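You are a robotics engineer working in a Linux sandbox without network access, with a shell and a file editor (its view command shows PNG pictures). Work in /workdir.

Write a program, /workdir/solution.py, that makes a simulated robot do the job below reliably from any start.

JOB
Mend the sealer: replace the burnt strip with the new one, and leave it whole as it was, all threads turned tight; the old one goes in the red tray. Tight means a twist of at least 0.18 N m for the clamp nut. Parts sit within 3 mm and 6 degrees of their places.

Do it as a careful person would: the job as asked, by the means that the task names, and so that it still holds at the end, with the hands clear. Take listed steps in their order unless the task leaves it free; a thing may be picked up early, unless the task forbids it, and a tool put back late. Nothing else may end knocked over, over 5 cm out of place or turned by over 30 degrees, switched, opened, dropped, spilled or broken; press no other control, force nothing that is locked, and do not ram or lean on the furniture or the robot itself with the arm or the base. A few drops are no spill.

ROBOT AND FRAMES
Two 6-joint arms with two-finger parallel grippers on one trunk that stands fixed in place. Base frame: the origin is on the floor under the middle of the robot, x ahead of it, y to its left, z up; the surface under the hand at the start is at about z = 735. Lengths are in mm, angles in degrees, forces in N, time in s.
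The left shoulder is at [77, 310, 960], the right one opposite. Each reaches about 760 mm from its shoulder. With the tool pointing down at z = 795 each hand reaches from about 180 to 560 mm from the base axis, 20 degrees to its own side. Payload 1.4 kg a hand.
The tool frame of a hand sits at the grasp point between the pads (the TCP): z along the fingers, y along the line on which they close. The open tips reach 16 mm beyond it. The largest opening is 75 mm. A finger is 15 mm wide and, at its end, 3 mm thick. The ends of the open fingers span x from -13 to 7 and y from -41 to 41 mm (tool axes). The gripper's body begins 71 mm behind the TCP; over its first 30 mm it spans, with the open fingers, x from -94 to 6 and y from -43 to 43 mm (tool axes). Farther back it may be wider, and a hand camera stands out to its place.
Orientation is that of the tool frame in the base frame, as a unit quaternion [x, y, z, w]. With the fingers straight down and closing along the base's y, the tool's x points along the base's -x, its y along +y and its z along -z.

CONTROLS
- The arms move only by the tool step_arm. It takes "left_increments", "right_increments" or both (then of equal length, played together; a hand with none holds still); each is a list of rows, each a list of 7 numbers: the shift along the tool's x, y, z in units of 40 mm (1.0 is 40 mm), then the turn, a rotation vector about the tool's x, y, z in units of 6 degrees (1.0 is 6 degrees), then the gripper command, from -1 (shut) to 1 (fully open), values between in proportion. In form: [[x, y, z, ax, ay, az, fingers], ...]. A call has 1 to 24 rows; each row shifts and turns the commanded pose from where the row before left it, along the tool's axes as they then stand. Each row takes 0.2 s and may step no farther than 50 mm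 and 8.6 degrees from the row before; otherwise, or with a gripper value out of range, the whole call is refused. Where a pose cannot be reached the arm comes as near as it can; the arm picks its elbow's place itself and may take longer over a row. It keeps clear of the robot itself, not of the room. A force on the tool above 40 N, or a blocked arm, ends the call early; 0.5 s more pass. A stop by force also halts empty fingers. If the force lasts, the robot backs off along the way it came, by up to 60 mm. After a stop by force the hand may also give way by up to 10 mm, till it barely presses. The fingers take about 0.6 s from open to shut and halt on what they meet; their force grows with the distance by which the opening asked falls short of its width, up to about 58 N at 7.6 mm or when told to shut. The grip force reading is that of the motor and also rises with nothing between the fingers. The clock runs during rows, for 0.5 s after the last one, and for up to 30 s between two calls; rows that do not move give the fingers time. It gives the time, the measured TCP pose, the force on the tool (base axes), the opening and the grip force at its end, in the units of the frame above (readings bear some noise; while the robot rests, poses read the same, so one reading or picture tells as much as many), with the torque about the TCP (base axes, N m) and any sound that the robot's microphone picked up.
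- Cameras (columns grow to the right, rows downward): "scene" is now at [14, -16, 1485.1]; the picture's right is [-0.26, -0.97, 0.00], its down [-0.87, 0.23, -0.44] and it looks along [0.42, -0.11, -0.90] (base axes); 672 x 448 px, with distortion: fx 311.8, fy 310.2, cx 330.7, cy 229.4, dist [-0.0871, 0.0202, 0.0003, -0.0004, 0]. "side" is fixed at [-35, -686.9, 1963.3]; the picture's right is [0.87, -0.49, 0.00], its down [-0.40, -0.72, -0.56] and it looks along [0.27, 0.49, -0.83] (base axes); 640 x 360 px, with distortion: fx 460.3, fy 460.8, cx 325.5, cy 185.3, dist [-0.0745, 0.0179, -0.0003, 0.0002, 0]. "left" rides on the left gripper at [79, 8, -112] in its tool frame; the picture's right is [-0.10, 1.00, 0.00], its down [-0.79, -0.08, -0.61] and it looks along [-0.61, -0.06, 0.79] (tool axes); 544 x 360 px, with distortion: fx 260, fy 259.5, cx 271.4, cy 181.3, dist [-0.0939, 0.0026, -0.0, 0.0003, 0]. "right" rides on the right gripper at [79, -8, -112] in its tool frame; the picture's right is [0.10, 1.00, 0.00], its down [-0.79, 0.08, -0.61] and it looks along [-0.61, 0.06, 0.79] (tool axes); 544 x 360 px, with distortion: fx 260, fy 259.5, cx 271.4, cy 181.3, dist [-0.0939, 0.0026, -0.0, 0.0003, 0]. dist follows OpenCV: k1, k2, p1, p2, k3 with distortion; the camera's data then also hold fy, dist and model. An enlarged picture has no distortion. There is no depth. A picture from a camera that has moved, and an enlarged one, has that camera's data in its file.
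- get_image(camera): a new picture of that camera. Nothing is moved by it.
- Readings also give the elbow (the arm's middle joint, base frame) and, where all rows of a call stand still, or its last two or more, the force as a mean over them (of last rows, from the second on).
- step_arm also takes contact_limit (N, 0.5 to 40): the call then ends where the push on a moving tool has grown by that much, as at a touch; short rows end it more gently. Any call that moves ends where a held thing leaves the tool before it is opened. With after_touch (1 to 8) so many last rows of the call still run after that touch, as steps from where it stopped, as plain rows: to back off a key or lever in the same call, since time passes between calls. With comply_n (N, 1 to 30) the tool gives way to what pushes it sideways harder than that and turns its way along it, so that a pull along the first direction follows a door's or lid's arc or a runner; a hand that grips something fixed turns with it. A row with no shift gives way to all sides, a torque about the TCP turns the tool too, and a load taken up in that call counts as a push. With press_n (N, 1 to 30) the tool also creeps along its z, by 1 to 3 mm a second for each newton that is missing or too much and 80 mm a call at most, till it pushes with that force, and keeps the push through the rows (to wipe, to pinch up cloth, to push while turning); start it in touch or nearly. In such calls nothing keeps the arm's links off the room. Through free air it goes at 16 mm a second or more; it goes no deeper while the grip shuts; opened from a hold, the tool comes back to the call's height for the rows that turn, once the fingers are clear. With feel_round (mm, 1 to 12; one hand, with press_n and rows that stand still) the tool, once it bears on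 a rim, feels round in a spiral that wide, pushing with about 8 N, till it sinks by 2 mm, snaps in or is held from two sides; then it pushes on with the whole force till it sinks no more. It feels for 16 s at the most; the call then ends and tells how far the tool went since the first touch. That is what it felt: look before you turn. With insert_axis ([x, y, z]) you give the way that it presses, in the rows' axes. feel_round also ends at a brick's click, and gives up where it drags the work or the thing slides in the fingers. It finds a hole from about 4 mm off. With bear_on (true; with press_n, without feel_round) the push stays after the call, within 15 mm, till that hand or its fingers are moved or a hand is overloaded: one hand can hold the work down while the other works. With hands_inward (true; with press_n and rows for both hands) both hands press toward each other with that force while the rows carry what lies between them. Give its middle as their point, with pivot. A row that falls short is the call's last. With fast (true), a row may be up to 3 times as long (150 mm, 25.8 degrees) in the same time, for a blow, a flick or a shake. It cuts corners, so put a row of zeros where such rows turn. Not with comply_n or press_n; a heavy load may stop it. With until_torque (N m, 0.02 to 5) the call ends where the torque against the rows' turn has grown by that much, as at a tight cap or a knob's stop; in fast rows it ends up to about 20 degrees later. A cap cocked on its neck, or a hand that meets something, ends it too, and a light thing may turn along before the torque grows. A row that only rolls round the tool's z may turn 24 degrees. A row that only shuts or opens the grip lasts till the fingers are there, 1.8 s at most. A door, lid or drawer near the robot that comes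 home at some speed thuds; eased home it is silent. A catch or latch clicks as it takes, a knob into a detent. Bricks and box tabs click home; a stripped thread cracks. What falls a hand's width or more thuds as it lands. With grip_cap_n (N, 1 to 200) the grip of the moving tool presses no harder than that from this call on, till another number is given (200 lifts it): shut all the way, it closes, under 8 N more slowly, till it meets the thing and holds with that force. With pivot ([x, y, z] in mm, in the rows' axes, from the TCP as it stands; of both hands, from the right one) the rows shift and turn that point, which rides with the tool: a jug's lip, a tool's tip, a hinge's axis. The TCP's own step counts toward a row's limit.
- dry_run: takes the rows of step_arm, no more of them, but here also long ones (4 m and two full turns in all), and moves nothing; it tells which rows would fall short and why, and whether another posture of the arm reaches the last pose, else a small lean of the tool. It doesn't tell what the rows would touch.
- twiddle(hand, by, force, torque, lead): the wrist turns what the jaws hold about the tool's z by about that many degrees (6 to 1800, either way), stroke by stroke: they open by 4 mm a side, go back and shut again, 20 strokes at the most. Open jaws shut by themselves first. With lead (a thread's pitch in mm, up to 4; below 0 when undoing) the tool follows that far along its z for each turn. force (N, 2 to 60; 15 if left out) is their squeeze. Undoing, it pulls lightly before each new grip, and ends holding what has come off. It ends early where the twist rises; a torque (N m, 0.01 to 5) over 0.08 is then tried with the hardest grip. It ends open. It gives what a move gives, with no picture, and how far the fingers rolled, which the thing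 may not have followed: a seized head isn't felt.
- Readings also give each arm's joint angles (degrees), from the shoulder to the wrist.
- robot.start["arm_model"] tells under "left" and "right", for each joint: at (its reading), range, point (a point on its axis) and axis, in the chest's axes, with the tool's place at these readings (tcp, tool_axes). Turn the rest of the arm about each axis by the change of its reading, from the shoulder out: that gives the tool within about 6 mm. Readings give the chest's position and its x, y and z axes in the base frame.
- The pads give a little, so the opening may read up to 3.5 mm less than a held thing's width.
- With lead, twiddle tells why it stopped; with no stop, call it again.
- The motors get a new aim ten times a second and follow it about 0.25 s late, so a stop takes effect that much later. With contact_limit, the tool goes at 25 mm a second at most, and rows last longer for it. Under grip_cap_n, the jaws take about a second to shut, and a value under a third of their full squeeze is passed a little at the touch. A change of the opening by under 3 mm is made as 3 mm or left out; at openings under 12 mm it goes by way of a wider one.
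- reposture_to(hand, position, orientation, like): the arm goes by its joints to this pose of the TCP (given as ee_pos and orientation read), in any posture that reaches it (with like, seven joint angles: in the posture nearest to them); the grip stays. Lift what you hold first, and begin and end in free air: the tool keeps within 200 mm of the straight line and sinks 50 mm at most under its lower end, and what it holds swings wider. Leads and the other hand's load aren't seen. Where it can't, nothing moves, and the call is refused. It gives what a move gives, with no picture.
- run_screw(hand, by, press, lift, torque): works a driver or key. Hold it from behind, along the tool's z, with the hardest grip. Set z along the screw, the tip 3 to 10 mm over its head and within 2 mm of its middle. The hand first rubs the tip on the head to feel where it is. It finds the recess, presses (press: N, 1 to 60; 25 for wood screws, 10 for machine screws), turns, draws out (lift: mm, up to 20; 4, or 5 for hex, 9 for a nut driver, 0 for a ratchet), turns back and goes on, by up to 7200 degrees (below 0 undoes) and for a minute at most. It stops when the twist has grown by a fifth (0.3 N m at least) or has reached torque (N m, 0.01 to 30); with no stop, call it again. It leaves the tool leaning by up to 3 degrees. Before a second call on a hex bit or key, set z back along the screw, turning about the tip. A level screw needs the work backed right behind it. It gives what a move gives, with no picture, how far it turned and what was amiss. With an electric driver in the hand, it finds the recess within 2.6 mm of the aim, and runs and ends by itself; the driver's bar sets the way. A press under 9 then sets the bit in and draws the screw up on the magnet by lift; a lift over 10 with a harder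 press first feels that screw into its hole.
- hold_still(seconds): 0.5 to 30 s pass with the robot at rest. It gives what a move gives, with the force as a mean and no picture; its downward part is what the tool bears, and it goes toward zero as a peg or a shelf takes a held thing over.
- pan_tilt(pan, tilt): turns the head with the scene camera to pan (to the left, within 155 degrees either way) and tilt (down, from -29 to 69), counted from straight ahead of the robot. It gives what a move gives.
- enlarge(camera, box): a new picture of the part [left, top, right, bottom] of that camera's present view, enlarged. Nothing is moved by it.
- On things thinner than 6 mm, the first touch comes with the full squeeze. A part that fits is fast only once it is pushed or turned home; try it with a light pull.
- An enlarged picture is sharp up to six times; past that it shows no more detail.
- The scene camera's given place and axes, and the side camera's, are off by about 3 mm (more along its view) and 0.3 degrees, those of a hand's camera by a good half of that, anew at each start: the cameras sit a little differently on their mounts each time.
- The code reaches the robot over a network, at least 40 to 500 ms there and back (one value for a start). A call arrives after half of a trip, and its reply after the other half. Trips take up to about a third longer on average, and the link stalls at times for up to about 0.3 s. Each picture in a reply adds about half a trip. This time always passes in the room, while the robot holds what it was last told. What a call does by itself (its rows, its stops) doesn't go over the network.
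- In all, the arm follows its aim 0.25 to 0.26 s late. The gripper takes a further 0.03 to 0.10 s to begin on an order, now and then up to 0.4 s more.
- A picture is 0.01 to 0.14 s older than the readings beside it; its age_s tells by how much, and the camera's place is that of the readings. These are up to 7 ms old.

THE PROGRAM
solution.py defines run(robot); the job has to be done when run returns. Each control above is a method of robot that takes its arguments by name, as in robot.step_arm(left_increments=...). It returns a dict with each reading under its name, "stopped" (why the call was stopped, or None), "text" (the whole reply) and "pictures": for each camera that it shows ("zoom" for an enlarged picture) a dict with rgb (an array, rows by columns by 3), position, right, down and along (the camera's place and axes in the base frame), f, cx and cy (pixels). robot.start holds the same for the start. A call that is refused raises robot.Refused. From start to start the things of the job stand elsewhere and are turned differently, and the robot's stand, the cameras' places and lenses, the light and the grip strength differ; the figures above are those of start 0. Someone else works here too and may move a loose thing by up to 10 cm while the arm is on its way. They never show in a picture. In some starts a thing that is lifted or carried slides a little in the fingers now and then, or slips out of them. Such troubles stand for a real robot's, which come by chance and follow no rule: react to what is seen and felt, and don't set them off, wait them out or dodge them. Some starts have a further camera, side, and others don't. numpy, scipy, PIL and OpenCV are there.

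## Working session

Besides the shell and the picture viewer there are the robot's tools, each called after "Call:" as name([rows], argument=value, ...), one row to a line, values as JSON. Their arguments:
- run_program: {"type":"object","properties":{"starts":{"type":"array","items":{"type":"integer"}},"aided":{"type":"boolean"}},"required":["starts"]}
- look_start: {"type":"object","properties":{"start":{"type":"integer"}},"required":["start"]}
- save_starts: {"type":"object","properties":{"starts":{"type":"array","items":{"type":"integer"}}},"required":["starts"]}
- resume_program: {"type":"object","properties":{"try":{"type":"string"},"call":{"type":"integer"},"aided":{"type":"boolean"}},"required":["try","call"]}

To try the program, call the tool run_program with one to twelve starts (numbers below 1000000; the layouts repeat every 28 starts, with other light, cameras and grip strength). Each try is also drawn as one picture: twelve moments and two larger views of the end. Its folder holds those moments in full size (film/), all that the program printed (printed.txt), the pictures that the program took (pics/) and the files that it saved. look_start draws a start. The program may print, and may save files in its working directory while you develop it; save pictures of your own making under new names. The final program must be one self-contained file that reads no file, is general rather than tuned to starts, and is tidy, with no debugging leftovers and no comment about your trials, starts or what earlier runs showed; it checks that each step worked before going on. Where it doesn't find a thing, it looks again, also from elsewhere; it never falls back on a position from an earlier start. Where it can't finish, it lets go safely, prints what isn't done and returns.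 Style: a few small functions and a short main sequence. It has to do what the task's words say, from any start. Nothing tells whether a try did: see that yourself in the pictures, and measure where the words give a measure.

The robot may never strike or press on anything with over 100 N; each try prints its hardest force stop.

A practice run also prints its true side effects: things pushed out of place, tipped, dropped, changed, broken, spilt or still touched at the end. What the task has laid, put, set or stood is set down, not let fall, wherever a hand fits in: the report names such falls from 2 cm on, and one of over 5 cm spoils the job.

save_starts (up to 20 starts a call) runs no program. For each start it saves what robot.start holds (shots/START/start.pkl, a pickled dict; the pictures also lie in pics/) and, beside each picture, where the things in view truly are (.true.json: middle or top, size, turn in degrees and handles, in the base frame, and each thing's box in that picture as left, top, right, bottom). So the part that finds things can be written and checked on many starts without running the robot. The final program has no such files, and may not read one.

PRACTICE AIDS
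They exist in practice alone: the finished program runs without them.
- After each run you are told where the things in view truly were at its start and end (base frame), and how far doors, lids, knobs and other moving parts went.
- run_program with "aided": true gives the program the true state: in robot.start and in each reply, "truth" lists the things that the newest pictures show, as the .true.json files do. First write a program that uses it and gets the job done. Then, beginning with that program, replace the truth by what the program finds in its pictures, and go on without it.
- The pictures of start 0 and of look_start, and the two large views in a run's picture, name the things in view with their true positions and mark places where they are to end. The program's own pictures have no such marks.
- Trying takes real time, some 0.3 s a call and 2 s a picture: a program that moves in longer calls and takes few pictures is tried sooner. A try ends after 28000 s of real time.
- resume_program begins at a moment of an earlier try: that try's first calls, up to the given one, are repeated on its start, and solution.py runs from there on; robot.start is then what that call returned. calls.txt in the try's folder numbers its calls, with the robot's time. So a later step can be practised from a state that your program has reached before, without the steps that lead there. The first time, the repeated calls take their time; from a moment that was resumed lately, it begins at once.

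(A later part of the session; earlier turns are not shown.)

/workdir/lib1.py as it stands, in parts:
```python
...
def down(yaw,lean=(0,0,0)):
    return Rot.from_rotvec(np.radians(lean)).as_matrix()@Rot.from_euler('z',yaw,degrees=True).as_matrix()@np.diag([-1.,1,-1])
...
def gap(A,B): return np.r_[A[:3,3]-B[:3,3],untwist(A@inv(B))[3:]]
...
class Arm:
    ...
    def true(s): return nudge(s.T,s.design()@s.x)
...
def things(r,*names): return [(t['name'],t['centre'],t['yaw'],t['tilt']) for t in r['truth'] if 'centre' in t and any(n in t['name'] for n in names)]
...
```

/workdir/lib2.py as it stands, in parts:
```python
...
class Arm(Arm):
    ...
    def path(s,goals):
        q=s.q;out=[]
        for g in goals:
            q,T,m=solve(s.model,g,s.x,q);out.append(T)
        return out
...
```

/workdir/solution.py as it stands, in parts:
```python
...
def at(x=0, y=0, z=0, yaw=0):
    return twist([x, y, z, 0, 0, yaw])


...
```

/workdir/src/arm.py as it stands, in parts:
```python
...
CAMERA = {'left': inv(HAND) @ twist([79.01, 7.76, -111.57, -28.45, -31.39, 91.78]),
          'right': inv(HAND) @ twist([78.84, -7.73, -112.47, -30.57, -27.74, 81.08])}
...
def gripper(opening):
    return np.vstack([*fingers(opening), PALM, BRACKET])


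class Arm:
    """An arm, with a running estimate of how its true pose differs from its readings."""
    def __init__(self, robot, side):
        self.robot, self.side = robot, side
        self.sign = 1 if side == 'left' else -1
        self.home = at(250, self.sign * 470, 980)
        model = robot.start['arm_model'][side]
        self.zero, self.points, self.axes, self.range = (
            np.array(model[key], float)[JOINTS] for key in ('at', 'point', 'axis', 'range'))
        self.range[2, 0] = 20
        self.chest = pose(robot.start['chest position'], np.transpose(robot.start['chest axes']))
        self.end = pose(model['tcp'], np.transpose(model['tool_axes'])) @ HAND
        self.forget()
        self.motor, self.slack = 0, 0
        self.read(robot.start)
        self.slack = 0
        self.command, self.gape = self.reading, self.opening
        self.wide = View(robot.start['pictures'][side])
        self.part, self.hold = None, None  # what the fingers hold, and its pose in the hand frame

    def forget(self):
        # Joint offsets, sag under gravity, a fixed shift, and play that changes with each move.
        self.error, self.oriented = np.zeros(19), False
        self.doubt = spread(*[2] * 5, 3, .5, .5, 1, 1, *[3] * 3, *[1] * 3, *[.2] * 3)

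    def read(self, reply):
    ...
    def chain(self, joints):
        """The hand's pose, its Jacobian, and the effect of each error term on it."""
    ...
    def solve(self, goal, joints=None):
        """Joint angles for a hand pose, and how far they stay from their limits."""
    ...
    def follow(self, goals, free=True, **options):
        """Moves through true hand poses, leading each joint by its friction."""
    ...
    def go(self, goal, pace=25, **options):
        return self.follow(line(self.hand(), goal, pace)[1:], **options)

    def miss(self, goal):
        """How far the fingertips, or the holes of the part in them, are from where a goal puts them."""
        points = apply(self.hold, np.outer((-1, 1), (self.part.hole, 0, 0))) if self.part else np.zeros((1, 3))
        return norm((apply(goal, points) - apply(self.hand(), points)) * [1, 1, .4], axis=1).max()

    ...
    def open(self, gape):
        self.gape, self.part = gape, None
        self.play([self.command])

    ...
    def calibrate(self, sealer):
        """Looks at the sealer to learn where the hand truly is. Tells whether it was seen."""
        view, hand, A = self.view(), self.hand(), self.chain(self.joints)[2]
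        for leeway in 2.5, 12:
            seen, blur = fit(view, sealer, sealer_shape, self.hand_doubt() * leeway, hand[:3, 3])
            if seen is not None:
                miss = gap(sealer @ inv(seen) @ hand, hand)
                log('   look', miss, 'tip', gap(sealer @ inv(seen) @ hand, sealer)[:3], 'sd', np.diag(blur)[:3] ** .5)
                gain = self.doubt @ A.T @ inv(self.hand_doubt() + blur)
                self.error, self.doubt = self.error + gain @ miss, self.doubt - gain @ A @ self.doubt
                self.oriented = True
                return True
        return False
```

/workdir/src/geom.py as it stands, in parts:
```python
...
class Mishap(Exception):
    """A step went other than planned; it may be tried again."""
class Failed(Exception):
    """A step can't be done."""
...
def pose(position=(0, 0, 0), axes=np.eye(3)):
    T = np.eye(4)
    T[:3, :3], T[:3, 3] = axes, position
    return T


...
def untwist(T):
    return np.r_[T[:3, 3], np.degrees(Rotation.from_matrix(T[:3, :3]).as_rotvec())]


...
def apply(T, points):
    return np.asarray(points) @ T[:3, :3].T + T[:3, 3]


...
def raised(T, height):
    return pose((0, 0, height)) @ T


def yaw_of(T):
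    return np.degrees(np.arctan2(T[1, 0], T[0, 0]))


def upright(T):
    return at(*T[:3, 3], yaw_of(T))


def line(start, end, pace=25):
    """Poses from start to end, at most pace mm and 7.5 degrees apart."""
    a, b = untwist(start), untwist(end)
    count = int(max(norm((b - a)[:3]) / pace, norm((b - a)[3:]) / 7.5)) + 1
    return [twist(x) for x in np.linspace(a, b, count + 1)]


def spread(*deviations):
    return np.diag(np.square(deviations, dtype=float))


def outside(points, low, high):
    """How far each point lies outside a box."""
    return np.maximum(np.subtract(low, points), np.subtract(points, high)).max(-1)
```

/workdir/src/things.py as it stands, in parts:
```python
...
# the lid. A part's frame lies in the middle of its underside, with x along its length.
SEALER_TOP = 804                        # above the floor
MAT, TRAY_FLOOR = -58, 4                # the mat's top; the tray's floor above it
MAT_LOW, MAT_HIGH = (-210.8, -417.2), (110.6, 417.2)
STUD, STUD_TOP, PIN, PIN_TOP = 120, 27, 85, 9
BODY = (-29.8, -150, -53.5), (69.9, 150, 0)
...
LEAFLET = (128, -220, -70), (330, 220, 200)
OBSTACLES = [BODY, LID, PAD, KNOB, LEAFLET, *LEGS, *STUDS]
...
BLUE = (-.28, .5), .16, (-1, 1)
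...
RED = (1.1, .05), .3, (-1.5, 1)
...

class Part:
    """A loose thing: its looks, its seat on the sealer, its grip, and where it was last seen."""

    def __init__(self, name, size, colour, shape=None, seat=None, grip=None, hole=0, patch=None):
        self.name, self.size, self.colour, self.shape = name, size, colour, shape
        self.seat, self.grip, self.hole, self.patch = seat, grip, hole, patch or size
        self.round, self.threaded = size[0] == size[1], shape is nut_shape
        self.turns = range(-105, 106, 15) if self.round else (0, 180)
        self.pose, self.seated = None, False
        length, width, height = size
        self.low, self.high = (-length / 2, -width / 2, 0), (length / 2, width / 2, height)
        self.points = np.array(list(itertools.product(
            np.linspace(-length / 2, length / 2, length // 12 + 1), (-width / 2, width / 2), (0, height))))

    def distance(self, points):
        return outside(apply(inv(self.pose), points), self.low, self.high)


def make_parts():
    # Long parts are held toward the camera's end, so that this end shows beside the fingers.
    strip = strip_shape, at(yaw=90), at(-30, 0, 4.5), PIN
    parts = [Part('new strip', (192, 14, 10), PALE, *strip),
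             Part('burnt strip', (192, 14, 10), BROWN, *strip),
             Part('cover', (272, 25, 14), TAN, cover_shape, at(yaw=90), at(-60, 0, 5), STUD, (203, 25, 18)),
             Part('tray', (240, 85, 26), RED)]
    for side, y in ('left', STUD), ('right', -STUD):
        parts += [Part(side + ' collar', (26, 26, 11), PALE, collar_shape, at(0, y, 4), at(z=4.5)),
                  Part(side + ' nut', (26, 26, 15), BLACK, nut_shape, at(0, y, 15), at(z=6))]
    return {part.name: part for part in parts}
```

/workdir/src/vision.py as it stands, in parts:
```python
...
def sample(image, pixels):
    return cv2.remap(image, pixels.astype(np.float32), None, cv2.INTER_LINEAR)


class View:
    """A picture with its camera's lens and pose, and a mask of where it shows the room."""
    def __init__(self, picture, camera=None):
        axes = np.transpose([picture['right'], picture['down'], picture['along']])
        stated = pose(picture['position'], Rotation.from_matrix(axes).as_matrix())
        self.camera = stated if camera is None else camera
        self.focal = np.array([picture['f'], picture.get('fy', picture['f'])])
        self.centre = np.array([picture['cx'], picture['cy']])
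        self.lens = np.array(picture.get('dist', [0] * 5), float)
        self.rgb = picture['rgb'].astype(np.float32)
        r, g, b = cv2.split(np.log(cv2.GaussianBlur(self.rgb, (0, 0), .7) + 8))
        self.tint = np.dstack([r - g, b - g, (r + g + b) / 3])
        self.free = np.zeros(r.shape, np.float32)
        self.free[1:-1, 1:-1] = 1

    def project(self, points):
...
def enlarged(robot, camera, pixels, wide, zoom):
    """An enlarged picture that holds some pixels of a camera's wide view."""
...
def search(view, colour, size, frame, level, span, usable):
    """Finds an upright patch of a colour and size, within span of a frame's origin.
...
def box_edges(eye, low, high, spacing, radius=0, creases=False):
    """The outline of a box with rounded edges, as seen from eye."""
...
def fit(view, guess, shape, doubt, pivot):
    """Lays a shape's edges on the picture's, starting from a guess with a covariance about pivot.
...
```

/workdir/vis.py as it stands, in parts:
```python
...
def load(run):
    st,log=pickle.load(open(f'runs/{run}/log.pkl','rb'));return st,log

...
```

```bash
cd /workdir && wc -l runs/015_start0/calls.txt && python3 - <<'EOF'
def sub(path, old, new):
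    s=open(path).read(); assert s.count(old)==1,(path,old,s.count(old)); open(path,'w').write(s.replace(old,new))
sub('src/things.py','''SEALER_TOP = 804                        # above the floor
MAT, TRAY_FLOOR = -58, 4                # the mat's top; the tray's floor above it
''','''TABLE, MAT = -69, -58                   # the heights of their tops
TRAY_FLOOR = 4                          # above the tray's underside
''')
sub('src/things.py','''class Part:''','''def tray_shape(eye):
    return [('red', box_edges(eye, (-120, -42.5, 0), (120, 42.5, 26), 5, 3))]


class Part:''')
sub('src/things.py',"Part('tray', (240, 85, 26), RED)]","Part('tray', (240, 85, 26), RED, tray_shape),\n             Part('rests', (192, 50, 8))]")
sub('src/things.py',"size, colour, shape=None,","size, colour=None, shape=None,")
sub('src/things.py','''        self.low, self.high =''','''        self.gape, self.low, self.high = width + 16,''')
sub('src/things.py',"width + 16, (-length","width + 16, (-length")
sub('src/things.py','''    def distance(self, points):''','''    def hand(self, place, height=0):
        """The pose of a hand that grips it at a place, or stands some height above that."""
        return raised(upright(place @ self.grip), height)

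    def holes(self, place):
        return apply(place, np.outer((-1, 1), (self.hole, 0, 0)))

    def distance(self, points):''')
sub('src/arm.py',"points = apply(self.hold, np.outer((-1, 1), (self.part.hole, 0, 0))) if","points = self.part.holes(self.hold) if")
sub('src/arm.py','''        view, hand, A = self.view(), self.hand(), self.chain(self.joints)[2]
''','''        self.wide, hand, A = self.view(), self.hand(), self.chain(self.joints)[2]
''')
sub('src/arm.py',"fit(view, sealer,","fit(self.wide, sealer,")
sub('src/arm.py',"                self.oriented = True\n","                self.wide.camera, self.oriented = self.hand() @ CAMERA[self.side], True\n")
s=open('src/arm.py').read()
s=s.rstrip('\n')+'''

    def watch(self):
        """Makes sure that the fingers still have their part, and measures how it sits in them."""
        part = self.part
        if self.opening < part.size[1] - 4:
            self.part = None
            raise Mishap(f'the {part.name} slipped out of the fingers')
        view = self.view(apply(self.hand() @ self.hold, part.points))
        view.camera = CAMERA[self.side]
        for leeway in 1, 12:
            seen, _ = fit(view, self.hold, part.shape, spread(1.5, 1, 1.5, 1, 1.5, 1) * leeway, np.zeros(3))
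            if seen is not None:
                self.hold = seen
                log('   hold', untwist(seen @ part.grip), truly(part, self.hand() @ seen))
                return
        raise Mishap(f'the {part.name} does not sit well in the fingers')

'''
open('src/arm.py','w').write(s)
EOF
cat > src/bench.py <<'EOF'

# ---------------------------------------------------------------- the bench

HOVER = 45                                # how far above a part the hand comes and goes
SEALER_GUESS = at(450, 0, 735 - TABLE)    # only the middle of the region that is searched


class Bench:
    """What stands where, and how the arms can get at it."""

    def __init__(self, robot):
        self.robot, self.parts, self.sealer = robot, make_parts(), None
        self.arms = [Arm(robot, 'left'), Arm(robot, 'right')]

    def overview(self, aside):
        """A picture from the head camera, whose pose is corrected by where it shows the sealer."""
        known = self.sealer is not None
        x, y = (self.sealer if known else SEALER_GUESS)[:2, 3]
        self.robot.pan_tilt(pan=float(np.degrees(np.arctan2(y, x))) + aside, tilt=58)
        view = View(self.robot.get_image(camera='scene')['pictures']['scene'])
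        log_view(None, view.picture, view, None)
        guess = self.sealer
        if not known:
            body, _ = search(view, BLUE, (300, 100, -MAT), SEALER_GUESS, MAT, (300, 500), lambda points: 1)
            guess = body @ at(yaw=-90) @ at(-20, 0, -MAT)
        seen, _ = fit(view, guess, sealer_shape, spread(10, 10, 4, .5, .5, 3), guess[:3, 3])
        if seen is None:
            return None
        if not known:
            self.sealer = upright(seen)
            for part in self.parts.values():
                if part.seat is not None and part.name != 'new strip':
                    part.pose, part.seated = self.sealer @ part.seat, True
        view.camera = self.sealer @ inv(seen) @ view.camera
        return view

    def survey(self, part):
        """Takes the hands aside and looks over the whole bench for a part."""
        for arm in self.arms:
            self.rest(arm)
        for aside in 0, -20, 20:
            wide = self.overview(aside)
            if wide is not None:
                closeup = lambda points: View(
                    enlarged(self.robot, 'scene', wide.project(points), wide, 6), wide.camera)
                corners = [(x, y, MAT) for x in (-260, 130) for y in (-480, 480)]
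                if self.locate(part, closeup(apply(self.sealer, corners)), closeup, self.sealer, (280, 500)):
                    return
        raise Failed(f'the {part.name} is nowhere to be seen')

    def inspect(self, arm, part):
        """Finds a part with the hand's camera, or else with the head's."""
        arm.calibrate(self.sealer)
        near = pose(np.r_[part.pose[:2, 3], self.sealer[2, 3]], self.sealer[:3, :3])
        if not self.locate(part, arm.wide, arm.view, near, (130, 130)):
            arm.go(raised(arm.hand(), HOVER))
            self.survey(part)
            raise Mishap(f'the {part.name} was not where it had been')

    def locate(self, part, wide, closeup, frame, span):
        """Fits a part's outline where it was last seen, or else where its colour shows."""
        for guess, doubt in self.guesses(part, wide, frame, span):
            seen, _ = fit(closeup(apply(guess, part.points)), guess, part.shape, doubt, guess[:3, 3])
            if seen is not None:
                part.pose, part.seated = seen, part.seat is not None and self.on_seat(part, seen)
                log('   found', part.name, gap(seen, self.sealer), part.seated, truly(part, seen))
                return True
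        return False

    def guesses(self, part, view, frame, span):
        if part.pose is not None:
            yield part.pose, spread(3, 3, 2, 1, 1, 1.5)
        found = [search(view, part.colour, part.patch, frame, level, span,
                        lambda points: self.vacant(points, part, level)) for level in (MAT, 0)]
        log('   search', part.name, [(gap(guess, self.sealer)[[0, 1, 5]], round(float(score), 2)) for guess, score in found])
        for guess, score in sorted(found, key=lambda pair: -pair[1]):
            if score > .15:
                yaw = 90 if part.pose is None else yaw_of(part.pose)
                turn = 0 if part.round else (yaw_of(guess) - yaw + 90) % 180 - 90
                yield at(*guess[:3, 3], yaw + turn), spread(5, 5, 5, 1.5, 1.5, 3)

    def vacant(self, points, part, level):
        """Whether a part could lie at each of some points: on the sealer, or else beside it."""
        local = apply(inv(self.sealer), points)
        free = (outside(local[..., :2], BODY[0][:2], BODY[1][:2]) < 0) == (level == 0)
        for other in self.parts.values():
            if other is not part and other.colour == part.colour and other.pose is not None:
                free &= outside(apply(inv(other.pose), points)[..., :2], other.low[:2], other.high[:2]) > 6
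        return free & (outside(local, *LEAFLET) > 0)

    def on_seat(self, part, place):
        """Whether a part's holes are over its pins or studs, and all the way down."""
        holes = part.holes(inv(self.sealer @ part.seat) @ place)
        aside = np.hypot(abs(holes[:, 0]) - part.hole, holes[:, 1]).max()
        return aside < 4.5 and holes[:, 2].max() < (10 if part.threaded else 4.5)

    def room(self, points, ignored=None):
        """How far the nearest of some points stays from everything but one part."""
        local = apply(inv(self.sealer), points)
        return min([outside(local, *box).min() for box in OBSTACLES] +
                   [part.distance(points).min() for part in self.parts.values()
                    if part is not ignored and part.pose is not None])

    def ease(self, arm, part, place):
        """How comfortably an arm can grip a part at a place; not at all below 0."""
        hand = part.hand(place)
        room = self.room(apply(raised(hand, 6), gripper(part.gape)), part)
        if room < 4:
            return -90
        ease = min(15, 5 * (room - 4), *(arm.solve(raised(hand, z))[1] - 5 for z in (0, HOVER)))
        return ease * (1 - abs(yaw_of(hand)) / 1000 + arm.sign * hand[1, 3] / 2000)

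    def route(self, part, start, goal):
        """The ease, arm, start and goal of the best way to move a part, never end for end."""
        routes = []
        for arm in self.arms:
            picks, puts = ([(self.ease(arm, part, place @ at(yaw=turn)), place @ at(yaw=turn))
                            for turn in part.turns] for place in (start, goal))
            reach = sum(ease > 0 for ease, _ in picks + puts) / len(picks)
            routes += [((min(a, b) + .1 * max(a, b)) * reach if min(a, b) > 0 else -1, arm, pick, put)
                       for (a, pick), (b, put) in itertools.product(picks, puts)
                       if part.round or abs(yaw_of(pick) - yaw_of(put)) < 110]
        return max(routes, key=lambda route: route[0], default=(-1,))

    def free_places(self, part):
        """Places on the mat with room for a part, the handiest first."""
        side = np.sign(part.seat[1, 3])
        best = (-20, 215 * side) if part.round else (-110, 0)
        grid = sorted(itertools.product(range(-180, 71, 10), range(-350, 351, 25)),
                      key=lambda point: norm(np.subtract(point, best)))
        places = (self.sealer @ at(x, y, MAT, 0 if part.round else 90) for x, y in grid
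                  if abs(y) + part.size[0] / 2 < MAT_HIGH[1] - 20)
        return (place for place in places if self.room(apply(place, part.points), part) > 32)

    def plan(self, part, goal):
        """A route to the goal; to a free place if there is no goal, or if no one grip gets there."""
        if goal is not None:
            route = self.route(part, part.pose, goal)
            if route[0] > 0:
                return *route[1:], True
        for place in itertools.islice(self.free_places(part), 150):
            route = self.route(part, part.pose, place)
            if route[0] > 5 and (goal is None or self.route(part, place, goal)[0] > 0):
                return *route[1:], goal is None
        raise Failed(f'the {part.name} is out of reach')

    def travel(self, arm, goal):
        """Moves a hand to a pose along the lowest path that keeps it and its part clear."""
        start, points = arm.hand(), gripper(max(arm.gape, arm.opening))
        if arm.part:
            points = np.vstack([points, apply(arm.hold, arm.part.points)])
        for floor in min(start[2, 3], goal[2, 3]) + np.arange(0, 200, 12):
            way = [raised(T, max(0, floor - T[2, 3])) for T in line(start, goal)]
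            if self.sealer is None or min(self.room(apply(T, points), arm.part) for T in way[1:]) > 15:
                break
        rise, fall = (line(a, b)[1:] * int(norm(gap(a, b)) > 1) for a, b in ((start, way[0]), (way[-1], goal)))
        if arm.follow(rise + way[0 if rise else 1:] + fall):
            raise Mishap(f'the {arm.side} arm was stopped on its way')

    def rest(self, arm):
        if norm(gap(arm.hand(), arm.home)) > 25:
            self.travel(arm, arm.home)

    def orient(self, arm):
        if not arm.calibrate(self.sealer):
            arm.forget()
            raise Mishap(f'the {arm.side} hand did not see the sealer')

    def engage(self, arm):
        """Takes the other arm out of the way, and lets this one get its bearings."""
        self.rest(self.arms[arm is self.arms[0]])
        if not arm.oriented:
            self.travel(arm, self.sealer @ at(-40, arm.sign * 100, 120, -arm.sign * 20))
            self.orient(arm)

EOF
cat > src/dev.py <<'EOF'
import pickle, json, os, time
np.set_printoptions(precision=2, suppress=True, linewidth=200)
LOG = open('log.txt', 'w'); REC = open('fits.pkl', 'wb'); DRAW = False; FITS = []
class Proxy:
    n = 0; last = {}; truth = []; pic = None; bench = None
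    def __init__(s, robot): s.robot = robot; s.start = robot.start; s.Refused = robot.Refused; Proxy.last = robot.start; Proxy.truth = robot.start.get('truth', [])
    def __getattr__(s, name):
        def call(**kw):
            r = getattr(s.robot, name)(**kw); Proxy.n += 1
            if 'clock' in r: Proxy.last = r
            if r.get('pictures') and 'truth' in r: Proxy.truth = r['truth']
            if any(w in r['text'] for w in ('thud', 'click', 'crack', 'sound')): log('SOUND', [l for l in r['text'].split('\n') if any(w in l for w in ('thud', 'click', 'crack', 'sound'))])
            return r
        return call
def log(*a): print('[%d %.0f]' % (Proxy.n, Proxy.last.get('clock', 0)), *a, file=LOG, flush=True)
def true_S():
    t = [t for t in Proxy.truth if t['name'] == 'bag sealer']
    if t: Proxy.S = at(t[0]['centre'][0] - 17, t[0]['centre'][1], 804)
    return getattr(Proxy, 'S', None)
def truly(part, seen):
    """seen - true, in the sealer's frame"""
    S = true_S(); key = part.name.split()[-1] if 'strip' not in part.name else part.name
    ts = [t for t in Proxy.truth if 'centre' in t and t['name'].endswith(key)]
    if not ts or S is None: return ''
    seen = S @ inv(Proxy.bench.sealer) @ seen; c = apply(seen, [0, 0, part.size[2] / 2])
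    t = min(ts, key=lambda t: norm(t['centre'] - c))
    return 'ERR %s yaw %.1f TRUE %s yaw %s tilt %s' % (c - t['centre'], 0 if part.round else (yaw_of(seen) - t['yaw'] + 90) % 180 - 90, t['centre'] - S[:3, 3] - [0, 0, part.size[2] / 2], t['yaw'], t['tilt'])
def save(tag, bench):
    arms = [dict({k: v for k, v in vars(a).items() if k not in ('robot', 'wide', 'part')}, part=a.part and a.part.name) for a in bench.arms]
    parts = {n: {k: v for k, v in vars(p).items() if k in ('pose', 'seated', 'tight')} for n, p in bench.parts.items()}
    pickle.dump((Proxy.n, bench.sealer, arms, parts, Proxy.start0), open('ck_%d.pkl' % Proxy.n, 'wb')); log('CHECKPOINT', tag, 'call', Proxy.n)
def restore(path, robot):
    n, S, arms, parts, start = pickle.load(open(path, 'rb')); Proxy.n = n; Proxy.start0 = start
    robot.start = dict(start, **{k: v for k, v in robot.start.items() if k != 'pictures'}); bench = Proxy.bench = Bench(robot); bench.sealer = S
    for a, d in zip(bench.arms, arms): vars(a).update(d); a.part = a.part and bench.parts[a.part]
    for n, d in parts.items(): vars(bench.parts[n]).update(d)
    return bench
def log_view(arm, picture, view, around): view.n = Proxy.n; view.side = arm.side if arm else 'scene'; view.held = bool(arm and arm.part); view.hand = arm and arm.hand(); view.opening = arm and arm.opening
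def log_fit(view, pixels, matched, seen, weakest, guess, shape, doubt, pivot, result, good):
    n = getattr(view, 'n', Proxy.n)
    if not good or weakest < .25: log('   FIT', shape.__name__, 'good' if good else 'BAD', matched.sum(), seen.sum(), round(weakest, 2))
    if REC:
        pickle.dump(dict(n=n, side=getattr(view, 'side', 'scene'), jpg=cv2.imencode('.jpg', view.rgb.astype(np.uint8), [1, 95, cv2.IMWRITE_JPEG_SAMPLING_FACTOR, cv2.IMWRITE_JPEG_SAMPLING_FACTOR_444])[1], free=cv2.imencode('.png', view.free.astype(np.uint8))[1], picture={k: v for k, v in view.picture.items() if k != 'rgb'}, camera=view.camera, hand=getattr(view, 'hand', None), held=getattr(view, 'held', False), opening=getattr(view, 'opening', 0),
            guess=guess, shape=shape.__name__, doubt=doubt, pivot=pivot, result=result, good=good, score=(matched.sum(), seen.sum(), weakest), truth=Proxy.truth, S=Proxy.bench and Proxy.bench.sealer, trueS=true_S(), dots=(pixels.astype(np.float32), matched, seen)), REC); REC.flush()
    if DRAW: FITS.append(drawn(view.rgb, view.free, pixels, matched, seen)); del FITS[:-24]
def drawn(rgb, free, pixels, matched, seen):
    im = cv2.resize(np.clip(255 * (rgb[..., ::-1] / 255.) ** .7 * (.7 + .3 * free[..., None]), 0, 255).astype(np.uint8), None, fx=2, fy=2, interpolation=cv2.INTER_CUBIC)
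    for u, m, s in zip(pixels, matched, seen):
        cv2.circle(im, tuple(int((a + .5) * 32 - 8) for a in u), 28, (0, 255, 0) if m else (0, 0, 255) if s else (255, 255, 0), -1, cv2.LINE_AA, 4)
    return im
EOF
python3 - <<'EOF'
s=open('/workdir/src/vision.py').read()
s=s.replace("        self.rgb = picture['rgb'].astype(np.float32)\n","        self.rgb = picture['rgb'].astype(np.float32)\n        self.picture = picture  # dev\n")
open('/workdir/src/vision.py','w').write(s)
EOF
cat > ld.py <<'EOF'
import os,sys,time
os.environ['OMP_NUM_THREADS']='1'
os.chdir('/workdir/tmp')
for _f in('geom','dev','vision','things','arm','bench','work'):
    if os.path.exists(f'../src/{_f}.py'): exec(compile(open(f'../src/{_f}.py').read(),f'../src/{_f}.py','exec'))
REC=None;DRAW=True
def log(*a): print(*a)
def sheet(ims,cols=3,w=600,out='a.png'):
    h=max(int(i.shape[0]*w/i.shape[1]) for i in ims);ims=[cv2.resize(i,(w,h),interpolation=cv2.INTER_AREA) for i in ims];ims+=[ims[0]*0]*(-len(ims)%cols)
    cv2.imwrite(out,np.vstack([np.hstack(ims[i:i+cols]) for i in range(0,len(ims),cols)]))
def records(run):
    out=[];f=open(f'../runs/{run}/fits.pkl','rb')
    try:
        while 1: out.append(pickle.load(f))
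    except Exception: return out
def view_of(r):
    v=View(dict(r['picture'],rgb=cv2.imdecode(r['jpg'],1)),r['camera']);v.free=cv2.imdecode(r['free'],0).astype(np.float32);return v
def show(r):
    im=drawn(cv2.imdecode(r['jpg'],1),cv2.imdecode(r['free'],0),*r['dots']);cv2.putText(im,'%d %s %d/%d %.2f'%(r['n'],r['shape'][:-6],*r['score']),(8,36),0,1.2,(0,255,255) if r['good'] else (255,0,255),2);return im
EOF
cat > t12.py <<'EOF'
exec(open('/workdir/ld.py').read())
import glob
# offline: survey on saved starts (start pictures; fake enlarge by upsampling), and planner table
class Fake:
    Refused=Exception
    def __init__(s,n): s.start=pickle.load(open(f'../shots/{n}/start.pkl','rb'));s.p=s.start['pictures']['scene']
    def pan_tilt(s,**k): pass
    def get_image(s,camera): return {'pictures':{'scene':s.p}}
    def enlarge(s,camera,box):
        v=View(s.p);z=672/(box[2]-box[0]);f=s.p['f']*z
        c=cv2.undistortPoints(np.array([[[(box[0]+box[2])/2,(box[1]+box[3])/2]]]),np.array([[v.focal[0],0,v.centre[0]],[0,v.focal[1],v.centre[1]],[0,0,1]]),v.lens)[0,0]
        cx,cy=336-c[0]*f,224-c[1]*f;u,w=np.meshgrid(np.arange(672),np.arange(448))
        px=v.project(apply(v.camera,np.dstack([(u-cx)/f,(w-cy)/f,u*0+1])))
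        q={k:s.p[k] for k in('position','right','down','along')};q.update(f=f,cx=cx,cy=cy,rgb=sample(s.p['rgb'],px));return {'pictures':{'zoom':q}}
ims=[]
for n in range(0,28,1):
    r=Fake(n);b=Proxy.bench=Bench(r);b.rest=lambda a:None;Proxy.truth=json.load(open(f'../shots/{n}/pics/000_scene.true.json'))['things'];t=time.time()
    try:
        for p in('new strip','tray'): b.survey(b.parts[p])
        print(n,gap(b.sealer,true_S()),round(time.time()-t,1))
    except Failed as e: print(n,'FAILED',e,b.sealer is None);ims.append(FITS[-1])
    if n==0:ims+=FITS[-4:]
sheet(ims[:12])
EOF
export OMP_NUM_THREADS=1; python3 t12.py | cut -c1-220 | tail -90
```

```text
314 runs/015_start0/calls.txt
   search new strip [(array([-131.36, -272.31,   90.  ]), 0.9), (array([67.92, 34.16, 96.  ]), 0.24)]
   FIT strip_shape BAD 105 368 0.18
   FIT strip_shape BAD 65 360 0.01
   search new strip [(array([-131.36, -272.31,   90.  ]), 0.9), (array([67.92, 34.16, 96.  ]), 0.24)]
   FIT strip_shape BAD 95 368 0.16
   FIT strip_shape BAD 62 360 0.01
   search new strip [(array([-131.36, -272.31,   90.  ]), 0.9), (array([67.92, 34.16, 96.  ]), 0.24)]
   FIT strip_shape BAD 95 368 0.16
   FIT strip_shape BAD 62 360 0.01
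19 FAILED the new strip is nowhere to be seen False
   search new strip [(array([-130.83, -274.56,   90.  ]), 0.91), (array([67.85, 36.29, 98.  ]), 0.18)]
   FIT strip_shape BAD 85 368 0.17
   FIT strip_shape BAD 57 360 0.08
   search new strip [(array([-130.83, -274.56,   90.  ]), 0.91), (array([67.85, 36.29, 98.  ]), 0.18)]
   FIT strip_shape BAD 84 368 0.17
   FIT strip_shape BAD 56 360 0.01
   search new strip [(array([-130.83, -274.56,   90.  ]), 0.91), (array([67.85, 36.29, 98.  ]), 0.18)]
   FIT strip_shape BAD 84 368 0.17
   FIT strip_shape BAD 56 360 0.01
20 FAILED the new strip is nowhere to be seen False
   search new strip [(array([-131.53, -274.23,   90.  ]), 0.85), (array([-8.07, 37.99, 90.  ]), 0.25)]
   FIT strip_shape BAD 130 368 0.21
   FIT strip_shape BAD 39 360 0.01
   search new strip [(array([-131.53, -274.23,   90.  ]), 0.85), (array([-8.07, 37.99, 90.  ]), 0.25)]
   FIT strip_shape BAD 131 368 0.22
   FIT strip_shape BAD 38 360 0.01
   search new strip [(array([-131.53, -274.23,   90.  ]), 0.85), (array([-8.07, 37.99, 90.  ]), 0.25)]
   FIT strip_shape BAD 131 368 0.22
   FIT strip_shape BAD 38 360 0.01
21 FAILED the new strip is nowhere to be seen False
   search new strip [(array([-128.3 , -275.75,   90.  ]), 0.91), (array([ -7.49, -38.1 ,  90.  ]), 0.23)]
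   FIT strip_shape BAD 180 368 0.32
   FIT strip_shape BAD 61 360 0.01
   search new strip [(array([-128.3 , -275.75,   90.  ]), 0.91), (array([ -7.49, -38.1 ,  90.  ]), 0.23)]
   FIT strip_shape BAD 179 368 0.33
   FIT strip_shape BAD 74 360 0.01
   search new strip [(array([-128.3 , -275.75,   90.  ]), 0.91), (array([ -7.49, -38.1 ,  90.  ]), 0.23)]
   FIT strip_shape BAD 179 368 0.33
   FIT strip_shape BAD 74 360 0.01
22 FAILED the new strip is nowhere to be seen False
   search new strip [(array([-134.47, -272.79,   90.  ]), 0.85), (array([68.3 , 33.38, 94.  ]), 0.33)]
   FIT strip_shape BAD 131 368 0.23
   FIT strip_shape BAD 60 360 0.13
   search new strip [(array([-134.47, -272.79,   90.  ]), 0.85), (array([68.3 , 33.38, 94.  ]), 0.33)]
   FIT strip_shape BAD 133 368 0.23
   FIT strip_shape BAD 59 360 0.08
   search new strip [(array([-134.47, -272.79,   90.  ]), 0.85), (array([68.3 , 33.38, 94.  ]), 0.33)]
   FIT strip_shape BAD 133 368 0.23
   FIT strip_shape BAD 59 360 0.08
23 FAILED the new strip is nowhere to be seen False
   search new strip [(array([-132.15, -273.93,   90.  ]), 0.92), (array([68.05, 97.96, 58.  ]), 0.21)]
   FIT strip_shape BAD 138 368 0.16
   FIT strip_shape BAD 29 368 0.0
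   search new strip [(array([-132.15, -273.93,   90.  ]), 0.92), (array([68.05, 97.96, 58.  ]), 0.21)]
   FIT strip_shape BAD 134 368 0.16
   FIT strip_shape BAD 34 368 0.0
   search new strip [(array([-132.15, -273.93,   90.  ]), 0.92), (array([68.05, 97.96, 58.  ]), 0.21)]
   FIT strip_shape BAD 134 368 0.16
   FIT strip_shape BAD 34 368 0.0
24 FAILED the new strip is nowhere to be seen False
   search new strip [(array([-131.54, -274.22,   90.  ]), 0.92), (array([ 68.06, -37.89,  82.  ]), 0.21)]
   FIT strip_shape good 199 368 0.23
   found new strip [-129.96 -274.82  -58.44   -7.91   -4.91   88.44] False ERR [ 3.87 -4.42 -8.49] yaw -1.5 TRUE [-135. -270.  -50.] yaw -90.0 tilt 0
   search tray [(array([-34.58, 345.94, 174.  ]), 0.19), (array([ 66.03, -17.89,  88.  ]), 0.08)]
   FIT tray_shape BAD 16 78 0.03
   search tray [(array([-34.58, 345.94, 174.  ]), 0.19), (array([ 66.03, -17.89,  88.  ]), 0.08)]
   FIT tray_shape BAD 16 78 0.03
   search tray [(array([-34.58, 345.94, 174.  ]), 0.19), (array([ 66.03, -17.89,  88.  ]), 0.08)]
   FIT tray_shape BAD 16 78 0.03
25 FAILED the tray is nowhere to be seen False
   search new strip [(array([-131.86, -274.07,   90.  ]), 0.84), (array([ 68.05, -97.97, 102.  ]), 0.16)]
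   FIT strip_shape BAD 132 368 0.17
   FIT strip_shape BAD 63 368 0.0
   search new strip [(array([-131.86, -274.07,   90.  ]), 0.84), (array([ 68.05, -97.97, 102.  ]), 0.16)]
   FIT strip_shape BAD 132 368 0.22
   FIT strip_shape BAD 63 368 0.0
   search new strip [(array([-131.86, -274.07,   90.  ]), 0.84), (array([ 68.05, -97.97, 102.  ]), 0.16)]
   FIT strip_shape BAD 132 368 0.22
   FIT strip_shape BAD 63 368 0.0
26 FAILED the new strip is nowhere to be seen False
   search new strip [(array([-132.47, -273.77,   90.  ]), 0.94), (array([  57.74, -150.1 ,  148.  ]), 0.18)]
   FIT strip_shape BAD 147 368 0.12
   FIT strip_shape BAD 34 366 0.07
   search new strip [(array([-132.47, -273.77,   90.  ]), 0.94), (array([  57.74, -150.1 ,  148.  ]), 0.18)]
   FIT strip_shape BAD 149 368 0.13
   FIT strip_shape BAD 36 368 0.07
   search new strip [(array([-132.47, -273.77,   90.  ]), 0.94), (array([  57.74, -150.1 ,  148.  ]), 0.18)]
   FIT strip_shape BAD 149 368 0.13
   FIT strip_shape BAD 36 368 0.07
27 FAILED the new strip is nowhere to be seen False
```

```bash
cd /workdir && python3 - <<'EOF'
s=open('src/bench.py').read()
a=s.index('    def survey(');b=s.index('    def vacant(')
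s=s[:a]+'''    def survey(self, part):
        """Takes the hands aside and looks over the whole bench for a part."""
        for arm in self.arms:
            self.rest(arm)
        for aside in 0, -20, 20:
            wide = self.overview(aside)
            if wide is not None:
                corners = apply(self.sealer, [(x, y, MAT) for x in (-260, 130) for y in (-480, 480)])
                view = View(enlarged(self.robot, 'scene', wide.project(corners), wide, 6), wide.camera)
                for guess in self.sightings(part, view, self.sealer, (280, 500)):
                    part.pose, part.seated = guess, False
                    log('   surveyed', part.name, gap(guess, self.sealer), truly(part, guess))
                    return
        raise Failed(f'the {part.name} is nowhere to be seen')

    def locate(self, arm, part):
        """Fits a part's outline where it was last seen, or else where its colour shows nearby."""
        arm.calibrate(self.sealer)
        near = pose(np.r_[part.pose[:2, 3], self.sealer[2, 3]], self.sealer[:3, :3])
        for guess in itertools.chain([part.pose], self.sightings(part, arm.wide, near, (130, 130))):
            doubt = spread(3, 3, 2, 1, 1, 1.5) if guess is part.pose else spread(5, 5, 5, 1.5, 1.5, 3)
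            seen, _ = fit(arm.view(apply(guess, part.points)), guess, part.shape, doubt, guess[:3, 3])
            if seen is not None:
                part.pose, part.seated = seen, part.seat is not None and self.on_seat(part, seen)
                log('   found', part.name, gap(seen, self.sealer), part.seated, truly(part, seen))
                return True
        return False

    def inspect(self, arm, part):
        """Finds a part with the hand's camera, or else with the head's."""
        if not self.locate(arm, part):
            self.survey(part)
            raise Mishap(f'the {part.name} was not where it had been')

    def sightings(self, part, view, frame, span):
        """Where a part's colour shows on the mat and on the sealer, the likelier place first."""
        found = [search(view, part.colour, part.patch, frame, level, span,
                        lambda points: self.vacant(points, part, level)) for level in (MAT, 0)]
        log('   search', part.name, [(gap(guess, self.sealer)[[0, 1, 5]], round(float(score), 2)) for guess, score in found])
        for guess, score in sorted(found, key=lambda pair: -pair[1]):
            if score > .2:
                yaw = 90 if part.pose is None else yaw_of(part.pose)
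                yield at(*guess[:3, 3], yaw + (0 if part.round else (yaw_of(guess) - yaw + 90) % 180 - 90))

'''+s[b:]
open('src/bench.py','w').write(s)
s=open('t12.py').read()
s=s.replace("ims=[]\n","ims=[];L=[]\ndef log(*a):L.append(a)\n").replace("print(n,gap(b.sealer,true_S()),round(time.time()-t,1))","print(n,gap(b.sealer,true_S()),round(time.time()-t,1),[(l[2][0][1],l[2][1][1]) for l in L if 'search' in l[0]],[l[3].split('TRUE')[0] for l in L if 'surveyed' in l[0]],[l[1:] for l in L if 'FIT' in l[0]]);L.clear()")
open('t12.py','w').write(s)
EOF
export OMP_NUM_THREADS=1; python3 t12.py | cut -c1-260 | tail -40
```

```text
Traceback (most recent call last):
  File "/workdir/t12.py", line 21, in <module>
    print(n,gap(b.sealer,true_S()),round(time.time()-t,1),[(l[2][0][1],l[2][1][1]) for l in L if 'search' in l[0]],[l[3].split('TRUE')[0] for l in L if 'surveyed' in l[0]],[l[1:] for l in L if 'FIT' in l[0]]);L.clear()
            ~~~^^^^^^^^^^^^^^^^^^^
  File "../src/geom.py", line 53, in gap
    return np.r_[A[:3, 3] - B[:3, 3], untwist(A @ inv(B))[3:]]
                            ~^^^^^^^
TypeError: 'NoneType' object is not subscriptable
```

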